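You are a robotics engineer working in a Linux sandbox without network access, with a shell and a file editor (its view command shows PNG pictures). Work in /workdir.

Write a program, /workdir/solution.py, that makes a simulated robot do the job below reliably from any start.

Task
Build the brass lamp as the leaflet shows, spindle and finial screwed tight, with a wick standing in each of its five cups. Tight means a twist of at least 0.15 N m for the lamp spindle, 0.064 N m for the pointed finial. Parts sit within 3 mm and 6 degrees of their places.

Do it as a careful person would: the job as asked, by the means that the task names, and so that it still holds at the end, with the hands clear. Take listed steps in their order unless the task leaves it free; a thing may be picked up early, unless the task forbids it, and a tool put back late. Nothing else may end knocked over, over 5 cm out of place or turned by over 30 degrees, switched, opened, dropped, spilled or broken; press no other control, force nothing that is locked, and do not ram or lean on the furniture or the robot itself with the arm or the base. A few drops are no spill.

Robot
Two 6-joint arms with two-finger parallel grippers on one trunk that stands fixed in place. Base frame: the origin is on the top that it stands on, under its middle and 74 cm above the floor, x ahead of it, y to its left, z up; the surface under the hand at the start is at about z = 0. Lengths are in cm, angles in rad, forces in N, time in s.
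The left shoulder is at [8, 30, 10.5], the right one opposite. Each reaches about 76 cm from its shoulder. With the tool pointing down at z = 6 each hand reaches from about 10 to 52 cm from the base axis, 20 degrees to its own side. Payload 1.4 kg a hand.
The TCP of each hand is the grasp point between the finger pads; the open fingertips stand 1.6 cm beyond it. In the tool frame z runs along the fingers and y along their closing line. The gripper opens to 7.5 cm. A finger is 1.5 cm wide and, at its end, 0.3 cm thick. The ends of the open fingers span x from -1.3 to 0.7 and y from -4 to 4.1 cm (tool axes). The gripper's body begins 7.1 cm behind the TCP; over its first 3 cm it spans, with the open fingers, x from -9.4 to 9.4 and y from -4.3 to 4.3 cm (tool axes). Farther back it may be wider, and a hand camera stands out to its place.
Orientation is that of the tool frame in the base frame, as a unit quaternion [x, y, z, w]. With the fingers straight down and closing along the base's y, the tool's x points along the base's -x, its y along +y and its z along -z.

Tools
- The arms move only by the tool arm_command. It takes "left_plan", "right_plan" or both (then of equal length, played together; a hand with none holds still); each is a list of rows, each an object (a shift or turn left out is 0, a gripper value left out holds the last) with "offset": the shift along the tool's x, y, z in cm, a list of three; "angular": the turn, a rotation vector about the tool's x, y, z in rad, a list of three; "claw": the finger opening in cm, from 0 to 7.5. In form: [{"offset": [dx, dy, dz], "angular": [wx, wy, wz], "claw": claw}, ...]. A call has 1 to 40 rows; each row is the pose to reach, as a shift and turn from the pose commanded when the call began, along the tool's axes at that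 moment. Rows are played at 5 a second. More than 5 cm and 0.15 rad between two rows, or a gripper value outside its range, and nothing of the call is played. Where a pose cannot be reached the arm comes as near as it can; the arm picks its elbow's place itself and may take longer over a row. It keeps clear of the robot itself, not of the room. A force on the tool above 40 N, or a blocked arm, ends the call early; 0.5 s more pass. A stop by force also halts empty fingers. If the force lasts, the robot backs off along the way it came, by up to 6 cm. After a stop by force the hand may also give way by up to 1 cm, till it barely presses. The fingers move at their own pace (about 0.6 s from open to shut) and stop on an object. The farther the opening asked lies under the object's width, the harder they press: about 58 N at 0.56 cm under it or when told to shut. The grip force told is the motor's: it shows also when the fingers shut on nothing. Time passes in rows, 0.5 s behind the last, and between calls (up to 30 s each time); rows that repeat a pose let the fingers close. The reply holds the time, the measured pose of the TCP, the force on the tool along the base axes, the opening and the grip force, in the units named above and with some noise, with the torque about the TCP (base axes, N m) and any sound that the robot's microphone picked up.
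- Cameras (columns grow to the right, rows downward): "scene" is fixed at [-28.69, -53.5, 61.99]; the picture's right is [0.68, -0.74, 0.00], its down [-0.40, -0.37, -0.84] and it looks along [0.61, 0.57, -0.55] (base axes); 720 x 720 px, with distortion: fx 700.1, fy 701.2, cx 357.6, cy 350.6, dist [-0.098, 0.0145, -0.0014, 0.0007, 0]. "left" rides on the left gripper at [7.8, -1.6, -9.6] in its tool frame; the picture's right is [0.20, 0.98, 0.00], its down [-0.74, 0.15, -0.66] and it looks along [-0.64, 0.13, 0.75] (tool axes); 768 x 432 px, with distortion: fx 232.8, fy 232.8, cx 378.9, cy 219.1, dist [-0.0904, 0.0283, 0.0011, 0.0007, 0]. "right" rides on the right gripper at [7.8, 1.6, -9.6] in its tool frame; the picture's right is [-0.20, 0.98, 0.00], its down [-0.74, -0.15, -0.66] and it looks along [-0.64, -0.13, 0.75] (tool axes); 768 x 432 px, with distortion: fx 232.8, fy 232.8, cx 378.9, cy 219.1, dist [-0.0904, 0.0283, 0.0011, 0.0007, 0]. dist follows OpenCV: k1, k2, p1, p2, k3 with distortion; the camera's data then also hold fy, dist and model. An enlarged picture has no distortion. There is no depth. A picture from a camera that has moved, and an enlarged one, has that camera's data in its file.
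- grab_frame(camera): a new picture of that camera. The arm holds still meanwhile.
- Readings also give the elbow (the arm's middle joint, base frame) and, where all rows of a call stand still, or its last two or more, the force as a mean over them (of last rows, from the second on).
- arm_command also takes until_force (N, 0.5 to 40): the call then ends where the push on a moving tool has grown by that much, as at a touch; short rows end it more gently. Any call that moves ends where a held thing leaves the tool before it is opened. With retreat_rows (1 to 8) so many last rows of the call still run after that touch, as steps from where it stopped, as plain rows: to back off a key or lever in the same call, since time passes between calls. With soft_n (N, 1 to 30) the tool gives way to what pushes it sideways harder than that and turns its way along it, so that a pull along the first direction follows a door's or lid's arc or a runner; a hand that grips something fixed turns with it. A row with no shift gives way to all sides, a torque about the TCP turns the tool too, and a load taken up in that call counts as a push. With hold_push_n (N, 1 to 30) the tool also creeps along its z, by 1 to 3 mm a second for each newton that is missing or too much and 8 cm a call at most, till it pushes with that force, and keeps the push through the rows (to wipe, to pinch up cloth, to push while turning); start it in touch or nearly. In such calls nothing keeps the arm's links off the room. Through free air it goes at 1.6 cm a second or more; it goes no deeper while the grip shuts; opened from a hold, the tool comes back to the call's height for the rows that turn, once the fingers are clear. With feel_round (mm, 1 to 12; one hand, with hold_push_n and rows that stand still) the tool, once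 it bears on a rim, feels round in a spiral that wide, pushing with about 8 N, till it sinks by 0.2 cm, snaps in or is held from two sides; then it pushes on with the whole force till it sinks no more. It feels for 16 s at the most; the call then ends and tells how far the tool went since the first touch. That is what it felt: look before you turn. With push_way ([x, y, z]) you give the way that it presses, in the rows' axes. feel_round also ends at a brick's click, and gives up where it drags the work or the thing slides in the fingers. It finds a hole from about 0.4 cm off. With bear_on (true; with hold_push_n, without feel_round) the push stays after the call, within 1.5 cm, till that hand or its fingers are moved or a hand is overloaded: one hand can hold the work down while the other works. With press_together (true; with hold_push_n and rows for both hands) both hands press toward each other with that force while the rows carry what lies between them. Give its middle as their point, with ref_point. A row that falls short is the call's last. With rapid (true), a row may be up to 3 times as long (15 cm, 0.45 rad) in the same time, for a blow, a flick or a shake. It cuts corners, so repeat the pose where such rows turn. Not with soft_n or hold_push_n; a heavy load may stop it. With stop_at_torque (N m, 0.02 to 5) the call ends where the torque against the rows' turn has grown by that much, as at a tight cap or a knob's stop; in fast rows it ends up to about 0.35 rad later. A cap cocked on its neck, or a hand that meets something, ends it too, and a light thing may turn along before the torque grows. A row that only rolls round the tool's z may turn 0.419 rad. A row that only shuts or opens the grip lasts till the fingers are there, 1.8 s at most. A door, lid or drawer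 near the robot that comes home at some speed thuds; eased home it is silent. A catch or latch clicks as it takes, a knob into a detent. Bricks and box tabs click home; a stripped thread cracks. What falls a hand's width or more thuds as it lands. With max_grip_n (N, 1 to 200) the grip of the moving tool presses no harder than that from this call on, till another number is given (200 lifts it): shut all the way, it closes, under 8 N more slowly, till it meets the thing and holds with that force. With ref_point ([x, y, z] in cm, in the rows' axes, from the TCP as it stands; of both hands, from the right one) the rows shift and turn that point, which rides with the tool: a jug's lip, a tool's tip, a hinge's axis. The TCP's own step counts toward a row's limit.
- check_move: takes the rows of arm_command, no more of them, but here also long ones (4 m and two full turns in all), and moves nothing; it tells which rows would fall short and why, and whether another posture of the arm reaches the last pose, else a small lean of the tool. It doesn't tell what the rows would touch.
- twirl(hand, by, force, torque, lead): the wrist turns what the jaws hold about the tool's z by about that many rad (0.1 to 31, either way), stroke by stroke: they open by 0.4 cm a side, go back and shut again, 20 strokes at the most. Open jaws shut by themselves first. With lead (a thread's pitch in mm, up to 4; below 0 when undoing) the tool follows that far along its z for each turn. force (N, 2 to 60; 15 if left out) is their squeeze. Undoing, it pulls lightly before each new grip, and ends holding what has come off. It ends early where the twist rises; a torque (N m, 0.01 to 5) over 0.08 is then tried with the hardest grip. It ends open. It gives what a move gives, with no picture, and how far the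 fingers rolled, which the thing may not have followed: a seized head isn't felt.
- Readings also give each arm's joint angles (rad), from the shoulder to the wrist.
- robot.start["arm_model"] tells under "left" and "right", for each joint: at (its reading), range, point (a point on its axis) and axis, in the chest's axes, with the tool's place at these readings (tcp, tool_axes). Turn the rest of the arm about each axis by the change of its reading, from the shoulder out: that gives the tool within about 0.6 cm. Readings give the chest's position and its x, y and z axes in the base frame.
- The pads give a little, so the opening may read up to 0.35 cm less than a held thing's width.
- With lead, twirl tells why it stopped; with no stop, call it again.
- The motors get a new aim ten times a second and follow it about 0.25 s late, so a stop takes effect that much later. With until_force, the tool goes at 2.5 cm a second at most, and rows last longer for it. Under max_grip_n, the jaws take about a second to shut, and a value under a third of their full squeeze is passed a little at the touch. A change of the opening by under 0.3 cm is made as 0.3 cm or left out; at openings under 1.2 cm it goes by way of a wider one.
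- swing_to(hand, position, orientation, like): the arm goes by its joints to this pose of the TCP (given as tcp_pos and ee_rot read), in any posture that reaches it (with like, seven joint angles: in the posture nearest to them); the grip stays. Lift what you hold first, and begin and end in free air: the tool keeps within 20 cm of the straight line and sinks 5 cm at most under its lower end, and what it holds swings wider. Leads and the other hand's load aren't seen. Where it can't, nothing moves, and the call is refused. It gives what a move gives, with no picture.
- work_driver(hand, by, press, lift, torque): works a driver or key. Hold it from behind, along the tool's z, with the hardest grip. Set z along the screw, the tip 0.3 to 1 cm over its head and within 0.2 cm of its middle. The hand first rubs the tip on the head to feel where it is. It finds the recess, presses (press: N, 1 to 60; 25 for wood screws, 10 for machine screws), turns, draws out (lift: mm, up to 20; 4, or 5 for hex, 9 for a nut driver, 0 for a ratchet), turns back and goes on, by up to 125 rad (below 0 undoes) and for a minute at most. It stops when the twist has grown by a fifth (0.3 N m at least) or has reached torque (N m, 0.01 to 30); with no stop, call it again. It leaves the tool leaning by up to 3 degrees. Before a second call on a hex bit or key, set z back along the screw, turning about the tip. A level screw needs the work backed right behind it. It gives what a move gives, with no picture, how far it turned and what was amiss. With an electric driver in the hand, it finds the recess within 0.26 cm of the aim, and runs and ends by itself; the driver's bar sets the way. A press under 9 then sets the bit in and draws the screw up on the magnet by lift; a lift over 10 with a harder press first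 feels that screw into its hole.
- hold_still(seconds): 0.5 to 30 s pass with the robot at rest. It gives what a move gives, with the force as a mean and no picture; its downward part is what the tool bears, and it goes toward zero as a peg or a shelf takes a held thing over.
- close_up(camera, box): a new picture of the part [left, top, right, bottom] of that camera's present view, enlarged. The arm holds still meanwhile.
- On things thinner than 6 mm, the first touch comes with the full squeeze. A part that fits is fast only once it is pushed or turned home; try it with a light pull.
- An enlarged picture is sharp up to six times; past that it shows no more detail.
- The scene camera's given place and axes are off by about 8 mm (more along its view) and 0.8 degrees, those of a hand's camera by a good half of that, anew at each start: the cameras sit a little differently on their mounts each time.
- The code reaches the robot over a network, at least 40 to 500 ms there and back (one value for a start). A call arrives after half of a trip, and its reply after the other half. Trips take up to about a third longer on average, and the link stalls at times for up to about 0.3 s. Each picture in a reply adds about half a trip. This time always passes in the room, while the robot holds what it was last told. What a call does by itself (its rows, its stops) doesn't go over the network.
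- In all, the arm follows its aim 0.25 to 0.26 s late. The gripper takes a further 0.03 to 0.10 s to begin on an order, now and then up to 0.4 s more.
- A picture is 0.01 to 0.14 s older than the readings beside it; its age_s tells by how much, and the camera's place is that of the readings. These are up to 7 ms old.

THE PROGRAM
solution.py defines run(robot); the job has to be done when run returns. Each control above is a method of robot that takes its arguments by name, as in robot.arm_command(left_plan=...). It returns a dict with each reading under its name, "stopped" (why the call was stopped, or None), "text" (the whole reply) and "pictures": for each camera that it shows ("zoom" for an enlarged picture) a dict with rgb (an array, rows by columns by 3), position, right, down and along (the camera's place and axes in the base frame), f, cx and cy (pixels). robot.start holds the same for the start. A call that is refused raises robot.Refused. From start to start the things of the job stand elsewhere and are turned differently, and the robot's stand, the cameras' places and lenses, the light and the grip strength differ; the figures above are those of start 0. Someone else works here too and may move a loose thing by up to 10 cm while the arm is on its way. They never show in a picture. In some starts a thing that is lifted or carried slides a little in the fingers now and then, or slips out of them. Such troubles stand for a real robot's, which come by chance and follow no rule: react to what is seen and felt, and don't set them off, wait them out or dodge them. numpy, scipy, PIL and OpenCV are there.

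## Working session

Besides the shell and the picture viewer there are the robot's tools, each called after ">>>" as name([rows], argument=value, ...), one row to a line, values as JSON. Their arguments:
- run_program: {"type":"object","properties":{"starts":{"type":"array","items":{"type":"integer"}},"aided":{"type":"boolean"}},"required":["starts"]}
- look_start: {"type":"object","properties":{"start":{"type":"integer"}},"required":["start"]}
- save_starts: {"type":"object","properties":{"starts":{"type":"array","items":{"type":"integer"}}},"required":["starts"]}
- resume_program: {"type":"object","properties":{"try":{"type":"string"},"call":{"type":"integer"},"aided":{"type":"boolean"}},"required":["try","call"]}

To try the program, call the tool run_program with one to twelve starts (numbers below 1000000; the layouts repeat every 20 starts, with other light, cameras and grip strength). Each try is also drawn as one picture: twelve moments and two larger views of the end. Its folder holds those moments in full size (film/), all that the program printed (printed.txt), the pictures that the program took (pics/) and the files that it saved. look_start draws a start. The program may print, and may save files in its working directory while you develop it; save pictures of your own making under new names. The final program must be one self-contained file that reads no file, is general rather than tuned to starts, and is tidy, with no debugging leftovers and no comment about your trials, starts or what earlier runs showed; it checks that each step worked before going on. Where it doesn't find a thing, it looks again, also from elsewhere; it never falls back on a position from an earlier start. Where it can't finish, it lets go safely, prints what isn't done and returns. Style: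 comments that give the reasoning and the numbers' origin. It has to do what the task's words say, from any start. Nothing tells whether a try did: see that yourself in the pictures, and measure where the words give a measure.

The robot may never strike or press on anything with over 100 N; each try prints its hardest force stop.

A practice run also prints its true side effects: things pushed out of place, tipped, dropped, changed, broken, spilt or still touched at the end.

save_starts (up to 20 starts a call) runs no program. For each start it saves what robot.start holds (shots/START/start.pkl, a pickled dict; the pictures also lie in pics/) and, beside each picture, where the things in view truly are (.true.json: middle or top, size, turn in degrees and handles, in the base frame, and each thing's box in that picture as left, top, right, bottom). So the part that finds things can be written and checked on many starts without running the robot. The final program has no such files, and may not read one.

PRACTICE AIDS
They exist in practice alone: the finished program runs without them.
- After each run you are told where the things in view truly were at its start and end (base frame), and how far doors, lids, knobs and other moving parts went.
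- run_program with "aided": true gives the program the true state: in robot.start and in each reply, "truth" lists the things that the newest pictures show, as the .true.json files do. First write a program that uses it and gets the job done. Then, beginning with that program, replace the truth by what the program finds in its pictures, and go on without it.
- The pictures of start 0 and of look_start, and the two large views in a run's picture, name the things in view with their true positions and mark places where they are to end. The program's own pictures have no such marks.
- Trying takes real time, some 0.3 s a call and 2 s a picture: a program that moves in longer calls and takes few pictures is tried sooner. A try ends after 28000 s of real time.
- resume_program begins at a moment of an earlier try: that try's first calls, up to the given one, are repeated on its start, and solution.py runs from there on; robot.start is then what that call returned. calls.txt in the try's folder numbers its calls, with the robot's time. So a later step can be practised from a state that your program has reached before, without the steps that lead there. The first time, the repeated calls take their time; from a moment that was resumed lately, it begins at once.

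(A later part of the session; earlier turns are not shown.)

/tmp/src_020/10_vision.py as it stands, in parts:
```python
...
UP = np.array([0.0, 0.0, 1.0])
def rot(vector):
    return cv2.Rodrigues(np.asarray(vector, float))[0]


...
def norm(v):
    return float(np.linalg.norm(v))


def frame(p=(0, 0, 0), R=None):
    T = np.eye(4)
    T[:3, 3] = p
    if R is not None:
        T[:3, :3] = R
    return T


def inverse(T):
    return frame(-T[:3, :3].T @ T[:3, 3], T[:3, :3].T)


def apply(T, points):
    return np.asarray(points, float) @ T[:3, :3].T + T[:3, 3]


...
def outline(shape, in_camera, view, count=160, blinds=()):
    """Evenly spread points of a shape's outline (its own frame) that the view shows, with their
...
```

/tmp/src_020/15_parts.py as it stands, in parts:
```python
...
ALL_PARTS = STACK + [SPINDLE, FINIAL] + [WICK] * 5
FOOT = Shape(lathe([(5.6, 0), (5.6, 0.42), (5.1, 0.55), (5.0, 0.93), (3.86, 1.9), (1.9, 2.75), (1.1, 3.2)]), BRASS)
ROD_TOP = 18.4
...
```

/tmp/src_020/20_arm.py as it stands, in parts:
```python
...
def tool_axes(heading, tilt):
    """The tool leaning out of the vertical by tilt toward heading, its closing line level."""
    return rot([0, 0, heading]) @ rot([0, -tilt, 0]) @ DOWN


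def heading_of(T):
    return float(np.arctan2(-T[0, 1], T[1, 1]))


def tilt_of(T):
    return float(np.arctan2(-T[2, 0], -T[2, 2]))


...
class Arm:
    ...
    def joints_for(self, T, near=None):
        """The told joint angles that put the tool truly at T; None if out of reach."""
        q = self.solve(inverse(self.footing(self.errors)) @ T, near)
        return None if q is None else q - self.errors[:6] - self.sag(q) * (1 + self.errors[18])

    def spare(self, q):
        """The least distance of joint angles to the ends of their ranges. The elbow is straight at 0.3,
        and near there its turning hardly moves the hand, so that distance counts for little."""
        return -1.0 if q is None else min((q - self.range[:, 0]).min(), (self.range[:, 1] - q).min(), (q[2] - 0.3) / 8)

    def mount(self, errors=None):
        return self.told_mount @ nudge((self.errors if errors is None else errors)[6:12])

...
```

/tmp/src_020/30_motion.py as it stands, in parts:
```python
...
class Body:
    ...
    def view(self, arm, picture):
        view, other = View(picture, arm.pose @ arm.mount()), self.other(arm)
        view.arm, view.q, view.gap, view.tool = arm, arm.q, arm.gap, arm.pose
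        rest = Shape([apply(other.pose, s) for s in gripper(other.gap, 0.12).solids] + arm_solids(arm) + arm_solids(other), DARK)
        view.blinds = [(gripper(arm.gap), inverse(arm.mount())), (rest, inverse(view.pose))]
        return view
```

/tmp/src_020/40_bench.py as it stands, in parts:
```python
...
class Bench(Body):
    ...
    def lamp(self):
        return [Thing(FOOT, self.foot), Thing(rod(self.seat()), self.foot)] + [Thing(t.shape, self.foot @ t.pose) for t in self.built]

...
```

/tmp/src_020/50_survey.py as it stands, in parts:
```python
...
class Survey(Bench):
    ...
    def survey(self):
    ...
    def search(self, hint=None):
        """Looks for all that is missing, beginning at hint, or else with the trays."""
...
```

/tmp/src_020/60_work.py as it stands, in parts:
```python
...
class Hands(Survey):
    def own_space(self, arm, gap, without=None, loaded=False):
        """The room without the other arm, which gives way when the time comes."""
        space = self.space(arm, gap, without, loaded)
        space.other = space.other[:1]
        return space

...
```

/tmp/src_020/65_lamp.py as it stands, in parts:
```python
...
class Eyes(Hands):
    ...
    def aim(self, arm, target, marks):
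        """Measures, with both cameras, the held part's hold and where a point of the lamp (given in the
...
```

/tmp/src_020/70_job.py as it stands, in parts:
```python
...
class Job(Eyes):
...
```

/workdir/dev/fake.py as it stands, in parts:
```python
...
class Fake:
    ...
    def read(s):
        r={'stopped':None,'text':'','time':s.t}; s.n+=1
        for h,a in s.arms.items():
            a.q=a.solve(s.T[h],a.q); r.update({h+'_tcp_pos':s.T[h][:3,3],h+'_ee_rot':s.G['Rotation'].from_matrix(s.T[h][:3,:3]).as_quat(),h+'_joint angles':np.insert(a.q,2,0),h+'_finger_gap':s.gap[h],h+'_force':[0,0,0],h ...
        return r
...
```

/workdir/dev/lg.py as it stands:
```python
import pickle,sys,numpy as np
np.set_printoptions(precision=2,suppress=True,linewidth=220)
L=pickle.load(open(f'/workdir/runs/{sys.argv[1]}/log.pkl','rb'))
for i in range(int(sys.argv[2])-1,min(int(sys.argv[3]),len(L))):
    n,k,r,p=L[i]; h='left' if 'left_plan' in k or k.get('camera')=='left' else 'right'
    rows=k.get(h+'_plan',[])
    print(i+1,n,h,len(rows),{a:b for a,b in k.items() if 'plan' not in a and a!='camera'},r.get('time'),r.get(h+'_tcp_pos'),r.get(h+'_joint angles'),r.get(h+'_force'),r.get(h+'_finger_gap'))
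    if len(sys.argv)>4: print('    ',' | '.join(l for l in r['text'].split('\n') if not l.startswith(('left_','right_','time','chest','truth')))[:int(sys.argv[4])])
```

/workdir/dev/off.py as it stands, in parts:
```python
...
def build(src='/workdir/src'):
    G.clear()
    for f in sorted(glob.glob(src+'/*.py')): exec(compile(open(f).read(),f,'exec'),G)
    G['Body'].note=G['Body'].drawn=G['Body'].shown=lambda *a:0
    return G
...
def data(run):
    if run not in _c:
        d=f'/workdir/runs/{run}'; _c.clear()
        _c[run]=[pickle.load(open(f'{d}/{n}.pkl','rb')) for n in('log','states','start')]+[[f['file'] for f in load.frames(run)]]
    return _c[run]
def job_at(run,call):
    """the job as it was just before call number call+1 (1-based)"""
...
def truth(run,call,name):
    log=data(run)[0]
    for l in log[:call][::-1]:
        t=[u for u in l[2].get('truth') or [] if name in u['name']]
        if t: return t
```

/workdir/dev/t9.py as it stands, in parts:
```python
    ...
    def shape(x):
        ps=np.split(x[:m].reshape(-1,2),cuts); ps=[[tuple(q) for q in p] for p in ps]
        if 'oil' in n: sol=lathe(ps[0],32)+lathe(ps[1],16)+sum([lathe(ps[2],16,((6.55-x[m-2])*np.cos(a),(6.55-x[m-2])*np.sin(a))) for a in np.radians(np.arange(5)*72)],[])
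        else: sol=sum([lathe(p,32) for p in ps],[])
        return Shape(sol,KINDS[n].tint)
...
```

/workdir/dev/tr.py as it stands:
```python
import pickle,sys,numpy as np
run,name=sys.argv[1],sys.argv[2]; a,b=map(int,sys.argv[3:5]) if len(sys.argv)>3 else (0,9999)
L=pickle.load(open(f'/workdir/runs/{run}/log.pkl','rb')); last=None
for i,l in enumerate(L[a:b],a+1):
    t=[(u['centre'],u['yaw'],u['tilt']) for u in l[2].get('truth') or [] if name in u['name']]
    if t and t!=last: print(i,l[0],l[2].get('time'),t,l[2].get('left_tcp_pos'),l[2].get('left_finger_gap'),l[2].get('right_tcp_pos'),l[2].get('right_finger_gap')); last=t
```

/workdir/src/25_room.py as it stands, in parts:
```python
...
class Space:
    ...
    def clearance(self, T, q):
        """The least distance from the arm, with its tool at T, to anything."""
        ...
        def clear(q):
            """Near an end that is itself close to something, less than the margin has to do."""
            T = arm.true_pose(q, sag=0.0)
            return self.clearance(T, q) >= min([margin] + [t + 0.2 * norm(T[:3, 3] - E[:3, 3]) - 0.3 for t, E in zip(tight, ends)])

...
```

```bash
cd /workdir; export OMP_NUM_THREADS=1; cat > /tmp/a.py <<'E'
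import sys,resource,time; sys.path.insert(0,'/workdir/dev'); from off import *
globals().update(build())
run=sys.argv[1]
data(run)[1].clear() if 0 else None
log,S,start,files=data(run)
print('base',resource.getrusage(0).ru_maxrss//1024)
class R:
    class Refused(Exception): pass
    def __init__(s):
        s.start=start; s.i=0
        for c,p in start['pictures'].items(): p['rgb']=np.zeros((432,768,3),np.uint8)
    def __getattr__(s,name):
        def f(**k):
            n,_,r,p=log[s.i]; assert n==name,(s.i,n,name); kk=sum(len(l[3]) for l in log[:s.i]); s.i+=1; r=dict(r); r['pictures']={}
            for c,q in p.items(): r['pictures'][c]=dict(q,rgb=cv2.imread(files[kk])[:,:,::-1]); kk+=1
            return r
        return f
j=Job(R())
for n in('adjust','find_parts','find_furnishings','varied_looks'):
    def w(f,n=n):
        def g(*a,**k):
            t=time.time(); r=f(*a,**k); print(n,j.robot.i,'%.0fs'%(time.time()-t),resource.getrusage(0).ru_maxrss//1024,flush=True); return r
        return g
    setattr(Job,n,w(getattr(Job,n)))
j.survey(); print(len(j.loose))
E
python3 /tmp/a.py 020_start33
```

```text
base 142
find_furnishings 36 3s 267
adjust 36 1s 267
find_parts 36 7s 267
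adjust 36 1s 267
varied_looks 69 4s 372
varied_looks 105 5s 494
adjust 107 8s 571
find_parts 107 10s 571
adjust 107 7s 585
14
```

```bash
cd /workdir; export OMP_NUM_THREADS=1; cat dev/sub.py; cat > dev/t20.py <<'E'
import sys; sys.path.insert(0,'/workdir/dev'); from off import *
globals().update(build())
name=sys.argv[1]; kind=next(k for k in ALL_PARTS if name in k.name)
for run in sys.argv[2:]:
    notes=[l.split() for l in open(f'/workdir/runs/{run}/notes.txt')]
    calls=[int(w[0]) for w in notes if len(w)>3 and w[2] in('off','spiral')]
    S=data(run)[1]; k=0
    for c in calls:
        s=S[c-2]; held=[a['held'] for a in s['arms'].values() if a['held']]
        if not held or held[0][0]!=kind.name: continue
        k+=1
        if k>7: break
        out=[]
        for mode in (0,1):
            j=job_at(run,c-2); arm=j.left if j.left.held else j.right
            marks=j.lamp()[1:2]+(j.lamp()[-1:] if mode else [])
            try: top=j.aim(arm,ROD_TOP*UP,marks); out.append((apply(arm.pose,arm.held.place)-top))
            except Exception as e: out.append(np.full(3,np.nan))
        cam=apply(inverse(arm.held.pose),arm.mount()[:3,3]); az=(np.degrees(np.arctan2(cam[1],cam[0]))+36)%72-36
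        t=np.array(truth(run,c,name)[0]['centre'])-truth(run,c,'foot')[0]['centre']
        print(run[-2:],c,'az %4.0f'%az,'true',t[:2],'%.1f'%(t[2]+9.2-kind.height/2-18.4),'rod',out[0],'both',out[1],flush=True)
E
python3 dev/t20.py oil 020_start29 020_start30 020_start32 020_start33 020_start35 020_start46
```

```text
def sub(p,*pairs):
    p='/workdir/'+p; s=open(p).read()
    for a,b in zip(pairs[::2],pairs[1::2]):
        assert a in s,(p,a)
        s=s.replace(a,b)
    open(p,'w').write(s)
def cut(p,a,b,new):
    p='/workdir/'+p; s=open(p).read(); i=s.index(a); j=s.index(b,i) if b else len(s)
    open(p,'w').write(s[:i]+new+s[j:])
29 353 az  -32 true [0.5 0.4] 0.5 rod [0.11 0.03 0.41] both [0.1  0.02 0.57]
29 356 az  -32 true [0.4 0.3] -0.2 rod [ 0.06 -0.01 -0.13] both [ 0.06 -0.02 -0.19]
30 404 az  -19 true [0.5 0.3] 0.4 rod [0.09 0.02 0.43] both [0.09 0.01 0.43]
30 407 az  -18 true [0.5 0.4] -0.3 rod [ 0.01  0.07 -0.34] both [ 0.02  0.07 -0.31]
32 341 az  -32 true [0.4 0.3] 0.7 rod [-0.02 -0.03  0.46] both [-0.03 -0.04  0.73]
32 344 az  -32 true [0.5 0.4] 0.1 rod [0.06 0.04 0.15] both [0.05 0.02 0.11]
32 354 az  -32 true [0.4 0.3] 0.6 rod [ 0.01 -0.05  0.52] both [-0.01 -0.09  0.57]
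32 357 az  -32 true [0.7 0.5] 0.0 rod [0.27 0.14 0.03] both [0.27 0.13 0.02]
32 367 az  -32 true [0.5 0.3] 0.8 rod [ 0.09 -0.02  0.58] both [ 0.06 -0.06  0.84]
32 370 az  -31 true [0.5 0.6] 0.2 rod [0.09 0.24 0.28] both [0.08 0.23 0.25]
32 379 az  -32 true [0.3 0.2] 0.4 rod [-0.05 -0.1   0.48] both [-0.06 -0.14  0.42]
33 356 az   36 true [0.4 0.4] 0.4 rod [ 0.07 -0.01  0.47] both [ 0.07 -0.01  0.44]
33 359 az   35 true [0.3 0.5] -0.3 rod [ 0.06  0.04 -0.33] both [ 0.05  0.06 -0.31]
35 344 az   12 true [0.2 0.4] 0.6 rod [ 0.06 -0.11  0.65] both [ 0.03 -0.09  0.6 ]
35 347 az   12 true [0.6 1. ] 0.0 rod [0.55 0.34 0.08] both [0.35 0.59 0.01]
35 357 az   13 true [0.1 0.7] 0.7 rod [0.04 0.03 0.67] both [0.04 0.03 0.61]
35 360 az   13 true [0.5 1. ] 0.0 rod [0.44 0.29 0.05] both [ 0.43  0.29 -0.06]
35 370 az   13 true [-0.3  1. ] 0.3 rod [-0.04 -0.05  0.53] both [-0.06 -0.01  0.15]
35 373 az   13 true [0.2 1.4] 0.0 rod [0.4  0.33 0.05] both [ 0.4   0.33 -0.17]
35 383 az   13 true [-0.2  1. ] 0.5 rod [-0.01 -0.06  0.64] both [-0.01 -0.05  0.34]
46 390 az  -15 true [0.  0.5] 0.6 rod [0.13 0.02 0.64] both [0.13 0.01 0.59]
46 393 az  -15 true [-0.1  0.6] -0.5 rod [ 0.06  0.05 -0.43] both [ 0.06  0.05 -0.44]
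```

```bash
cd /workdir; export OMP_NUM_THREADS=1; cat > dev/t21.py <<'E'
import sys,re; sys.path.insert(0,'/workdir/dev'); from off import *
globals().update(build())
def vec(l): return np.array([float(x) for x in re.search(r'\[(.*?)\]',l).group(1).split()])
rows=[]
for run in sys.argv[2:]:
    L=open(f'/workdir/runs/{run}/notes.txt').read().split('\n')[:-1]; S=data(run)[1]
    for i,l in enumerate(L):
        w=l.split()
        if len(w)>2 and w[2]=='off': pre=vec(l)
        if len(w)>2 and w[2]==sys.argv[1]:
            c=int(w[0]); j=job_at(run,c-2); arm=j.left if j.left.held else j.right
            R=rot([0,0,heading_of(arm.pose)]); b=any('BLOCKED' in x for x in L[i+1:i+2])
            rows.append((arm.held.shape.name,run[-2:],c,arm.side[0],np.degrees(tilt_of(arm.pose)),pre@R,vec(l)@R,b))
for r in sorted(rows,key=lambda r:r[0]):
    if r[-1] or '-a' in os.environ.get('A',''): print('%-8s %s %4d %s %2.0f'%(r[0][:8],*r[1:5]),r[5],r[6],'BLOCKED'*r[7])
ok=[r for r in rows if not r[-1]]
print(len(ok),'ok pre',np.mean([r[5] for r in ok],0),np.std([r[5] for r in ok],0),'post',np.mean([r[6] for r in ok],0),np.std([r[6] for r in ok],0))
E
python3 dev/t21.py spiral 020_start29 020_start30 020_start32 020_start33 020_start35 020_start46; A=-a python3 dev/t21.py wick 020_start29 020_start30 020_start32 020_start33 020_start35 020_start46
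```

```text
five-cup 32  344 r 36 [-0.04 -0.    0.46] [ 0.07 -0.03 -0.19] BLOCKED
five-cup 32  357 r 37 [-0.03 -0.04  0.52] [ 0.27 -0.14 -0.08] BLOCKED
five-cup 32  370 r 37 [ 0.04 -0.09  0.58] [ 0.25  0.06 -0.06] BLOCKED
five-cup 35  347 r 34 [-0.03 -0.12  0.65] [ 0.64 -0.1   0.  ] BLOCKED
five-cup 35  360 r 34 [ 0.05 -0.    0.67] [ 0.52 -0.06 -0.05] BLOCKED
five-cup 35  373 r 34 [-0.06 -0.01  0.53] [ 0.52 -0.01  0.05] BLOCKED
five-cup 35  386 r 34 [-0.05 -0.04  0.64] [ 0.61 -0.06  0.05] BLOCKED
five-cup 35  399 r 34 [-0.02  0.01  0.67] [0.67 0.06 0.05] BLOCKED
five-cup 35  450 r 34 [-0.06  0.    0.8 ] [ 0.58 -0.06  0.2 ] BLOCKED
five-cup 35  463 r 34 [-0.04 -0.13  0.5 ] [0.64 0.02 0.1 ] BLOCKED
five-cup 35  476 r 34 [0.01 0.14 0.71] [0.6  0.03 0.01] BLOCKED
five-cup 35  489 r 33 [0.05 0.04 0.76] [ 0.56 -0.01  0.01] BLOCKED
five-cup 35  502 r 34 [0.01 0.   0.7 ] [ 0.62 -0.    0.1 ] BLOCKED
lamp spi 30  443 r 37 [-0.01 -0.03  0.52] [ 0.45  0.1  -0.04] BLOCKED
vase pie 29  206 l 32 [0.01 0.16 0.43] [ 0.08 -0.01 -0.2 ] BLOCKED
54 ok pre [0.01 0.   0.49] [0.06 0.07 0.08] post [ 0.01 -0.   -0.44] [0.05 0.04 0.12]
ghee wic 29  690 l 26 [0.03 0.02 0.41] [-0.02 -0.13 -0.46] 
ghee wic 29  725 r 38 [ 0.   -0.08  0.51] [ 0.07 -0.04 -0.24] BLOCKED
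ghee wic 29  737 r 36 [ 0.03 -0.08  0.5 ] [-0.07 -0.13 -0.44] 
ghee wic 29  768 r 30 [-0.05 -0.04  0.5 ] [-0.16 -0.05 -0.3 ] 
ghee wic 29  800 r 30 [ 0.04 -0.06  0.62] [-0.05 -0.07 -0.47] 
ghee wic 29  831 r 29 [-0.03  0.08  0.5 ] [-0.11  0.05 -0.29] 
ghee wic 30  784 l 34 [-0.01  0.01  0.44] [-0.03  0.01 -0.48] 
ghee wic 30  817 r 37 [-0.02 -0.13  0.37] [ 0.05  0.05 -0.28] 
ghee wic 30  846 r 26 [-0.01 -0.02  0.33] [ 0.02 -0.03 -0.29] 
ghee wic 30  877 r 26 [ 0.08 -0.02  0.53] [ 0.    0.   -0.58] 
ghee wic 30  913 r 26 [-0.07  0.05  0.5 ] [ 0.22  0.05 -0.37] 
ghee wic 32  746 l 30 [ 0.05 -0.05  0.35] [-0.04 -0.01 -0.52] 
ghee wic 32  778 r 42 [ 0.02 -0.17  0.51] [ 0.13  0.15 -0.36] BLOCKED
ghee wic 32  795 r 39 [0.02 0.04 0.49] [ 0.04  0.03 -0.48] 
ghee wic 32  827 r 29 [0.11 0.01 0.47] [-0.   -0.01 -0.42] 
ghee wic 32  858 r 29 [-0.02  0.07  0.49] [ 0.22 -0.1  -0.16] BLOCKED
ghee wic 32  871 r 28 [-0.07  0.1   0.54] [-0.03  0.09 -0.34] 
ghee wic 32  903 r 30 [ 0.02 -0.1   0.44] [-0.03 -0.05 -0.5 ] 
ghee wic 33  698 l 23 [-0.04  0.1   0.26] [-0.03  0.04 -0.52] 
ghee wic 33  732 r 24 [-0.07 -0.13  0.49] [-0.12 -0.07 -0.36] 
ghee wic 33  763 r 27 [-0.07 -0.04  0.45] [ 0.18 -0.06 -0.14] BLOCKED
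ghee wic 33  776 r 26 [ 0.09 -0.    0.7 ] [-0.03  0.   -0.41] 
ghee wic 33  808 r 30 [-0.09 -0.07  0.51] [ 0.04 -0.07 -0.5 ] 
ghee wic 33  838 r 26 [-0.04 -0.08  0.4 ] [ 0.04 -0.08 -0.37] 
ghee wic 35  888 l 35 [-0.11 -0.    0.29] [ 0.28  0.   -0.16] BLOCKED
ghee wic 35  901 l 34 [-0.   -0.03  0.62] [-0.01  0.02 -0.51] 
ghee wic 35  935 r 33 [-0.   -0.04  0.63] [ 0.13 -0.11 -0.45] 
ghee wic 35  970 r 31 [-0.12 -0.07  0.55] [ 0.   -0.05 -0.51] 
ghee wic 35 1001 r 31 [-0.03 -0.05  0.31] [ 0.02 -0.06 -0.47] 
ghee wic 35 1032 r 24 [0.08 0.07 0.46] [-0.04  0.06 -0.49] 
ghee wic 46  714 r 30 [-0.09 -0.08  0.34] [-0.05 -0.08 -0.47] 
ghee wic 46  746 r 34 [-0.07  0.05  0.47] [ 0.27 -0.11 -0.25] BLOCKED
ghee wic 46  759 r 32 [0.01 0.01 0.38] [ 0.09 -0.08 -0.45] 
ghee wic 46  789 r 20 [-0.03 -0.01  0.53] [-0.14  0.07 -0.48] 
ghee wic 46  853 r 27 [-0.11  0.04  0.42] [ 0.09 -0.   -0.35] 
ghee wic 46  917 r 20 [-0.07  0.    0.44] [-0.01  0.02 -0.28] 
30 ok pre [-0.01 -0.02  0.47] [0.06 0.06 0.1 ] post [-0.01 -0.02 -0.43] [0.08 0.06 0.08]
```

```bash
cd /workdir; export OMP_NUM_THREADS=1; cat > /tmp/a.py <<'E'
import sys; sys.path.insert(0,'/workdir/dev'); from off import *
M=[];F=[]
for run in ['020_start%d'%n for n in (29,30,32,33,35,46)]:
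    log,S,_,_=data(run)
    for i,(n,k,r,p) in enumerate(log[:-1]):
        if n!='arm_command' or r['stopped']: continue
        h='left' if 'left_plan' in k else 'right'
        if 'claw' in k[h+'_plan'][0]: continue
        aim=S[i+1]['arms'][h]['aim']; d=np.array(r[h+'_tcp_pos'])-aim[:3,3]
        M.append((np.linalg.norm(d),np.linalg.norm(r[h+'_force']),run[-2:],i+1,len(k[h+'_plan'])))
m=np.array([x[:2] for x in M]); print(len(m),np.percentile(m,[50,90,99,99.9],axis=0))
print([(round(x[0],1),round(x[1]),)+x[2:] for x in sorted(M,key=lambda x:-x[0])[:14]])
print([(round(x[0],1),round(x[1]),)+x[2:] for x in sorted(M,key=lambda x:-x[1])[:14]])
E
python3 /tmp/a.py
```

```text
2261 [[ 0.22  1.87]
 [ 0.57  3.78]
 [ 0.87  5.72]
 [ 1.02 10.46]]
[(np.float64(3.7), 35, '30', 752, 10), (np.float64(1.0), 3, '32', 351, 4), (np.float64(1.0), 4, '32', 334, 5), (np.float64(1.0), 3, '32', 364, 4), (np.float64(1.0), 2, '32', 132, 4), (np.float64(1.0), 3, '30', 782, 7), (np.float64(1.0), 3, '32', 338, 4), (np.float64(1.0), 0, '30', 779, 4), (np.float64(0.9), 3, '32', 337, 4), (np.float64(0.9), 3, '30', 132, 17), (np.float64(0.9), 3, '30', 126, 5), (np.float64(0.9), 4, '46', 131, 4), (np.float64(0.9), 11, '30', 91, 17), (np.float64(0.9), 4, '32', 339, 4)]
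[(np.float64(3.7), 35, '30', 752, 10), (np.float64(0.7), 12, '46', 220, 4), (np.float64(0.9), 11, '30', 91, 17), (np.float64(0.5), 9, '46', 219, 4), (np.float64(0.5), 8, '32', 591, 13), (np.float64(0.3), 8, '33', 539, 4), (np.float64(0.3), 8, '46', 431, 5), (np.float64(0.1), 7, '30', 673, 23), (np.float64(0.0), 7, '32', 518, 23), (np.float64(0.4), 7, '32', 424, 13), (np.float64(0.4), 7, '32', 588, 4), (np.float64(0.1), 6, '32', 681, 23), (np.float64(0.3), 6, '32', 371, 8), (np.float64(0.5), 6, '30', 748, 26)]
```

```bash
cd /workdir; awk '$1>=205 && $1<=245' runs/020_start46/notes.txt | grep -v near | cut -c1-170; echo; awk '$1>=80 && $1<=175' runs/020_start30/notes.txt | grep -v near | cut -c1-170 | head -50; python3 dev/lg.py 020_start30 86 97 | cut -c1-200
```

```text
205 450s hold vase piece [ 0.01 -0.01 -0.02  0.    0.   -0.   -0.01] [0.93] [125] 3.20
206 456s low 2.05 [-0.03  0.02 -0.06] [ 0.  -0.5 -0.6]
209 460s lamp vase piece [-0.07  0.02 -0.01 -0.01 -0.    0.07 -0.08  0.08  0.02  0.    0.    0.  ] [0.91 1.   1.   0.  ] [78 12 52  0]
209 460s seated vase piece (array([20.72, -3.15,  7.08]), array([-0.07,  0.02, -0.01]), 0.6141006908233773)
209 460s REARRANGE fluted ball [18.03 31.94  1.4 ] 0.00
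213 470s grasp fluted ball [  9.14 -22.  ]
215 470s place fluted ball [-0.18  0.08 -0.24 -0.03] [0.56] [126]
217 474s place fluted ball [ 0.09  0.01 -0.04  0.03] [0.65] [126]
223 485s hold fluted ball [-0.09  0.09  0.03 -0.    0.02 -0.    0.01] [0.64] [98] 3.06
226 489s DOWN fluted ball [25.96 32.72  2.82] -22.00 1.76
230 499s search [25.96 32.72] ['fluted ball']
243 521s round wide ring 0.86
243 521s round lotus piece 0.91
243 521s spots [([26.3, 33.3], 1.3), ([11.6, 10.7], 4.8), ([6.3, 22.9], 3.2), ([13.3, 16.5], 1.6), ([12.3, 33.1], 1.4), ([16.1, 39.7], 1.1), ([21.2, 15.7], 1.1), ([25.5, 
243 521s FOUND fluted ball [25.8  32.83  1.49] 5.92

95 244s STOP arm_command stopped in row 4 (right hand): the held thing left the tool; the commanded pose is now the
106 282s spots [([35.7, 42.1], 4.9), ([33.7, -19.5], 4.1), ([25.4, 35.4], 2.4), ([25.6, 27.5], 2.0), ([33.4, 32.6], 1.4), ([25.0, 43.9], 1.3), ([37.8, 27.0], 1.3), ([31.9
106 282s SURVEYED 14
106 282s watch
113 326s grasp drip dish [-2.43 46.  ]
115 326s place drip dish [-0.07 -0.05  0.07 -0.01] [0.98] [127]
117 331s place drip dish [-0.03  0.08  0.01  0.01] [1.] [126]
122 341s hold drip dish [-0.02  0.   -0.01 -0.    0.    0.    0.01] [0.85] [123] 2.12
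125 348s hold drip dish [-0.01  0.01  0.02 -0.   -0.    0.   -0.01] [0.91] [123] 2.12
128 351s lamp drip dish [ 0.01  0.   -0.01  0.   -0.   -0.    0.01  0.21  0.13  0.   -0.    0.09 -0.1   0.16] [0.87 0.18 0.45 0.09] [123  29 144  27]
128 351s TROUBLE the lamp is not where it was
133 365s DOWN drip dish [15.93 -0.95  2.42] 46.00 0.24
137 376s search [15.93 -0.95] ['drip dish']
150 400s round ghee wick 0.89
150 400s round ghee wick 0.87
150 400s spots [([27.0, 6.1], 4.7), ([16.5, -2.1], 4.5), ([29.7, -15.6], 1.1), ([33.1, -3.1], 0.9), ([36.7, -14.3], 0.9), ([39.9, -19.8], 0.9), ([24.9, 24.9], 0.8), ([29.
150 400s FOUND drip dish [16.06 -2.34  0.98] 6.05
168 438s LAMP [28.3   6.63  0.  ] 0.81
168 438s watch
175 455s grasp drip dish [93.85 42.  ]
86 check_move right 20 {} None None None None None
87 arm_command right 23 {} 200.4 [44.46, -11.57, 9.13] [0.297, 0.468, 0.0, 1.415, 1.056, 0.949, -1.197] [0.7, -0.4, 0.4] 3.5
88 grab_frame right 0 {} None None None None None
89 close_up right 0 {'box': [356, 34, 613, 179]} None None None None None
90 check_move right 14 {} None None None None None
91 arm_command right 17 {} 207.9 [31.32, 3.83, 9.93] [0.969, 0.565, 0.0, 1.18, 1.381, 1.415, -1.689] [5.7, -1.1, 9.4] 3.6
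92 grab_frame right 0 {} None None None None None
93 close_up right 0 {'box': [100, 57, 447, 253]} None None None None None
94 check_move right 19 {} None None None None None
95 arm_command right 22 {} 244.1 [31.68, 1.81, 10.78] [0.962, 0.55, 0.0, 1.176, 1.393, 1.482, -1.408] [2.4, -3.3, 2.8] 3.42
96 check_move right 30 {} None None None None None
97 arm_command right 26 {} 252.9 [17.06, 6.85, 12.17] [1.215, 0.391, 0.0, 1.354, 1.34, 1.684, 1.522] [0.6, 0.6, -1.0] 3.4
```

```bash
cd /workdir; python3 dev/tr.py 020_start30 "foot" 0 200 | cut -c1-170; python3 dev/lg.py 020_start30 70 86 | cut -c1-160; grep -i -E "moved|someone" runs/020_start30/printed.txt runs/020_start30/calls.txt | head; sed -n '88,98p' runs/020_start30/calls.txt
```

```text
1 check_move None [([34.9, 11.9, 9.2], -6.0, 0)] None None None None
68 arm_command 132.3 [([27.2, 7.5, 9.2], -7.0, 0)] [45.28, 18.22, 7.05] 3.5 [24.14, -30.02, 21.33] 7.5
91 arm_command 207.9 [([25.9, 8.4, 10.0], -7.0, 9)] [22.49, 39.58, 20.9] 3.5 [31.32, 3.83, 9.93] 3.6
95 arm_command 244.1 [([26.9, 8.4, 9.7], -7.0, 6)] [22.5, 39.57, 20.9] 3.5 [31.68, 1.81, 10.78] 3.42
96 check_move None [([26.9, 8.4, 9.7], -7.0, 5)] None None None None
97 arm_command 252.9 [([27.2, 7.6, 9.2], -6.0, 0)] [22.5, 39.57, 20.91] 3.5 [17.06, 6.85, 12.17] 3.4
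152 arm_command 408.0 [([28.8, 7.0, 9.2], 10.0, 0)] [22.53, 39.94, 20.96] 3.34 [29.98, -15.63, 6.19] 3.47
70 close_up left 0 {'box': [3, 45, 389, 263]} None None None None None
71 check_move left 19 {} None None None None None
72 arm_command left 22 {} 139.4 [22.5, 39.58, 20.91] [-0.469, -0.592, 0.0, 1.946, 1.222, 1.614, -0.084] [0.1, 0.3, 0.5] 3.5
73 arm_command right 2 {} 141.1 [24.15, -29.96, 21.31] [-0.07, -0.602, 0.0, 1.927, 1.272, 1.431, -0.232] [-0.8, -0.1, 0.2] 3.5
74 check_move right 21 {} None None None None None
75 arm_command right 24 {} 147.5 [22.98, -19.19, 11.95] [0.67, -0.262, 0.0, 2.056, 1.361, 1.433, -1.566] [-0.1, -1.1, -0.1] 3.5
76 grab_frame right 0 {} None None None None None
77 close_up right 0 {'box': [189, 2, 521, 189]} None None None None None
78 check_move right 12 {} None None None None None
79 arm_command right 15 {} 154.4 [15.24, -1.56, 5.35] [1.246, -0.045, 0.0, 2.162, 0.635, 1.555, 0.014] [0.5, 0.5, 0.3] 3.5
80 grab_frame right 0 {} None None None None None
81 close_up right 0 {'box': [57, 93, 351, 258]} None None None None None
82 check_move right 15 {} None None None None None
83 arm_command right 18 {} 161.6 [32.26, -3.45, 12.93] [0.941, 0.148, 0.0, 1.695, 0.946, 2.121, 0.977] [0.5, 1.9, -0.4] 3.5
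84 grab_frame right 0 {} None None None None None
85 close_up right 0 {'box': [114, 78, 310, 188]} None None None None None
86 check_move right 20 {} None None None None None
88 201.2 s grab_frame
89 202.0 s close_up
90 203.4 s check_move
91 207.9 s arm_command
92 208.5 s grab_frame
93 209.4 s close_up
94 211.9 s check_move
95 244.1 s arm_command
96 246.4 s check_move
97 252.9 s arm_command
98 255.6 s arm_command
```

```bash
cd /workdir; export OMP_NUM_THREADS=1; cat > /tmp/a.py <<'E'
import sys,itertools; sys.path.insert(0,'/workdir/dev'); from off import *
globals().update(build())
j=job_at('020_start33',107)
print([ (np.round(pickle.load(open(f,'rb'))[107]['foot'][:2,3])).tolist() for f in glob.glob('/workdir/runs/020*/states.pkl')])
for arm in (j.left,j.right):
  res=[]
  for ahead,out,z,h,t in itertools.product((13,17,21),(7,10),(21,),(-0.7,-0.9,-1.1,-1.3,-1.5),(0.35,0.5,0.65)):
    T=frame(arm.base+[ahead,out*arm.sign,z],tool_axes(h*arm.sign,t)); q=arm.joints_for(T)
    if arm.spare(q)<0.1: continue
    sp=j.own_space(arm,7.5); cl=sp.clearance(T,q)
    arm.q=q; n=[]
    for gap in (3.5,7.5):
        arm.gap=gap; v=j.view(arm,j.robot.start['pictures'][arm.side])
        n+=[len(outline(FOOT,inverse(v.pose)@frame([x,y,0]),v,60)[0]) for x in (16,24,32,40) for y in (-12,-4,4,12,18)]
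    res.append((np.mean(np.array(n)>25),np.mean(n),ahead,out,z,h,t,round(cl,1),round(arm.spare(q),2)))
  for r in sorted(res)[::-1][:8]: print(arm.side,np.round(r,2))
E
python3 /tmp/a.py
```

```text
[[37.0, -3.0], [27.0, 3.0], [21.0, -3.0], [33.0, 7.0], [35.0, 11.0], [29.0, 7.0]]
```

```bash
cd /workdir; export OMP_NUM_THREADS=1; sed -i 's/itertools.product((13,17,21),(7,10),(21,),(-0.7,-0.9,-1.1,-1.3,-1.5),(0.35,0.5,0.65))/itertools.product((13,17,21,25),(0,4,8),(15,18,21),(-0.5,-0.7,-0.9,-1.1,-1.3),(0.3,0.4,0.5,0.65))/; s/<0.1: continue/<0.06: continue/; s/\[:8\]/[:14]/' /tmp/a.py; time python3 /tmp/a.py
```

```text
[[37.0, -3.0], [27.0, 3.0], [21.0, -3.0], [33.0, 7.0], [35.0, 11.0], [29.0, 7.0]]
left [ 1.   57.32 25.    8.   15.   -1.1   0.65 11.4   0.09]
left [ 1.   56.82 17.    4.   18.   -0.7   0.5   8.7   0.12]
left [ 1.   56.72 21.    0.   15.   -1.3   0.65  9.4   0.09]
left [ 1.   56.7  25.    4.   18.   -1.1   0.65 12.7   0.07]
left [ 1.   56.68 17.    0.   15.   -1.1   0.65  6.4   0.11]
left [ 1.   56.65 17.    8.   15.   -0.7   0.65  7.7   0.15]
left [ 1.   56.58 21.    4.   15.   -1.1   0.65  9.7   0.11]
left [ 1.   56.52 21.    8.   15.   -0.9   0.65 10.5   0.15]
left [ 1.   56.52 21.    4.   21.   -0.7   0.4  10.6   0.06]
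left [ 1.   56.48 17.    4.   15.   -0.9   0.65  6.7   0.11]
left [ 1.   56.45 21.    8.   18.   -0.7   0.4  11.8   0.13]
left [ 1.   56.45 21.    4.   18.   -0.9   0.5  11.    0.12]
left [ 1.   56.45 21.    0.   18.   -1.1   0.5  10.8   0.1 ]
left [ 1.   56.38 25.    8.   18.   -0.9   0.5  13.5   0.11]
right [ 1.   57.42 25.    4.   18.   -1.1   0.65 12.1   0.08]
right [ 1.   57.4  21.    8.   15.   -0.9   0.65 10.    0.15]
right [ 1.   57.4  21.    0.   21.   -0.9   0.5  10.5   0.09]
right [ 1.   57.38 17.    8.   15.   -0.7   0.65  7.3   0.14]
right [ 1.   57.32 17.    0.   21.   -0.7   0.5   7.2   0.09]
right [ 1.   57.28 21.    4.   21.   -0.7   0.4  10.3   0.07]
right [ 1.   57.25 21.    8.   18.   -0.7   0.4  11.3   0.14]
right [ 1.   57.18 25.    8.   18.   -0.9   0.65 12.9   0.13]
right [ 1.   57.18 25.    8.   15.   -0.9   0.65 11.7   0.2 ]
right [ 1.   57.12 21.    4.   18.   -0.9   0.65 10.2   0.13]
right [ 1.   56.92 25.    4.   21.   -0.9   0.5  12.8   0.07]
right [ 1.   56.9  17.    4.   15.   -0.7   0.65  5.9   0.22]
right [ 1.   56.88 25.    8.   18.   -0.9   0.5  12.9   0.12]
right [ 1.   56.82 17.    4.   18.   -0.7   0.5   8.6   0.12]
real	0m50.561s
user	0m49.277s
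sys	0m1.246s
```

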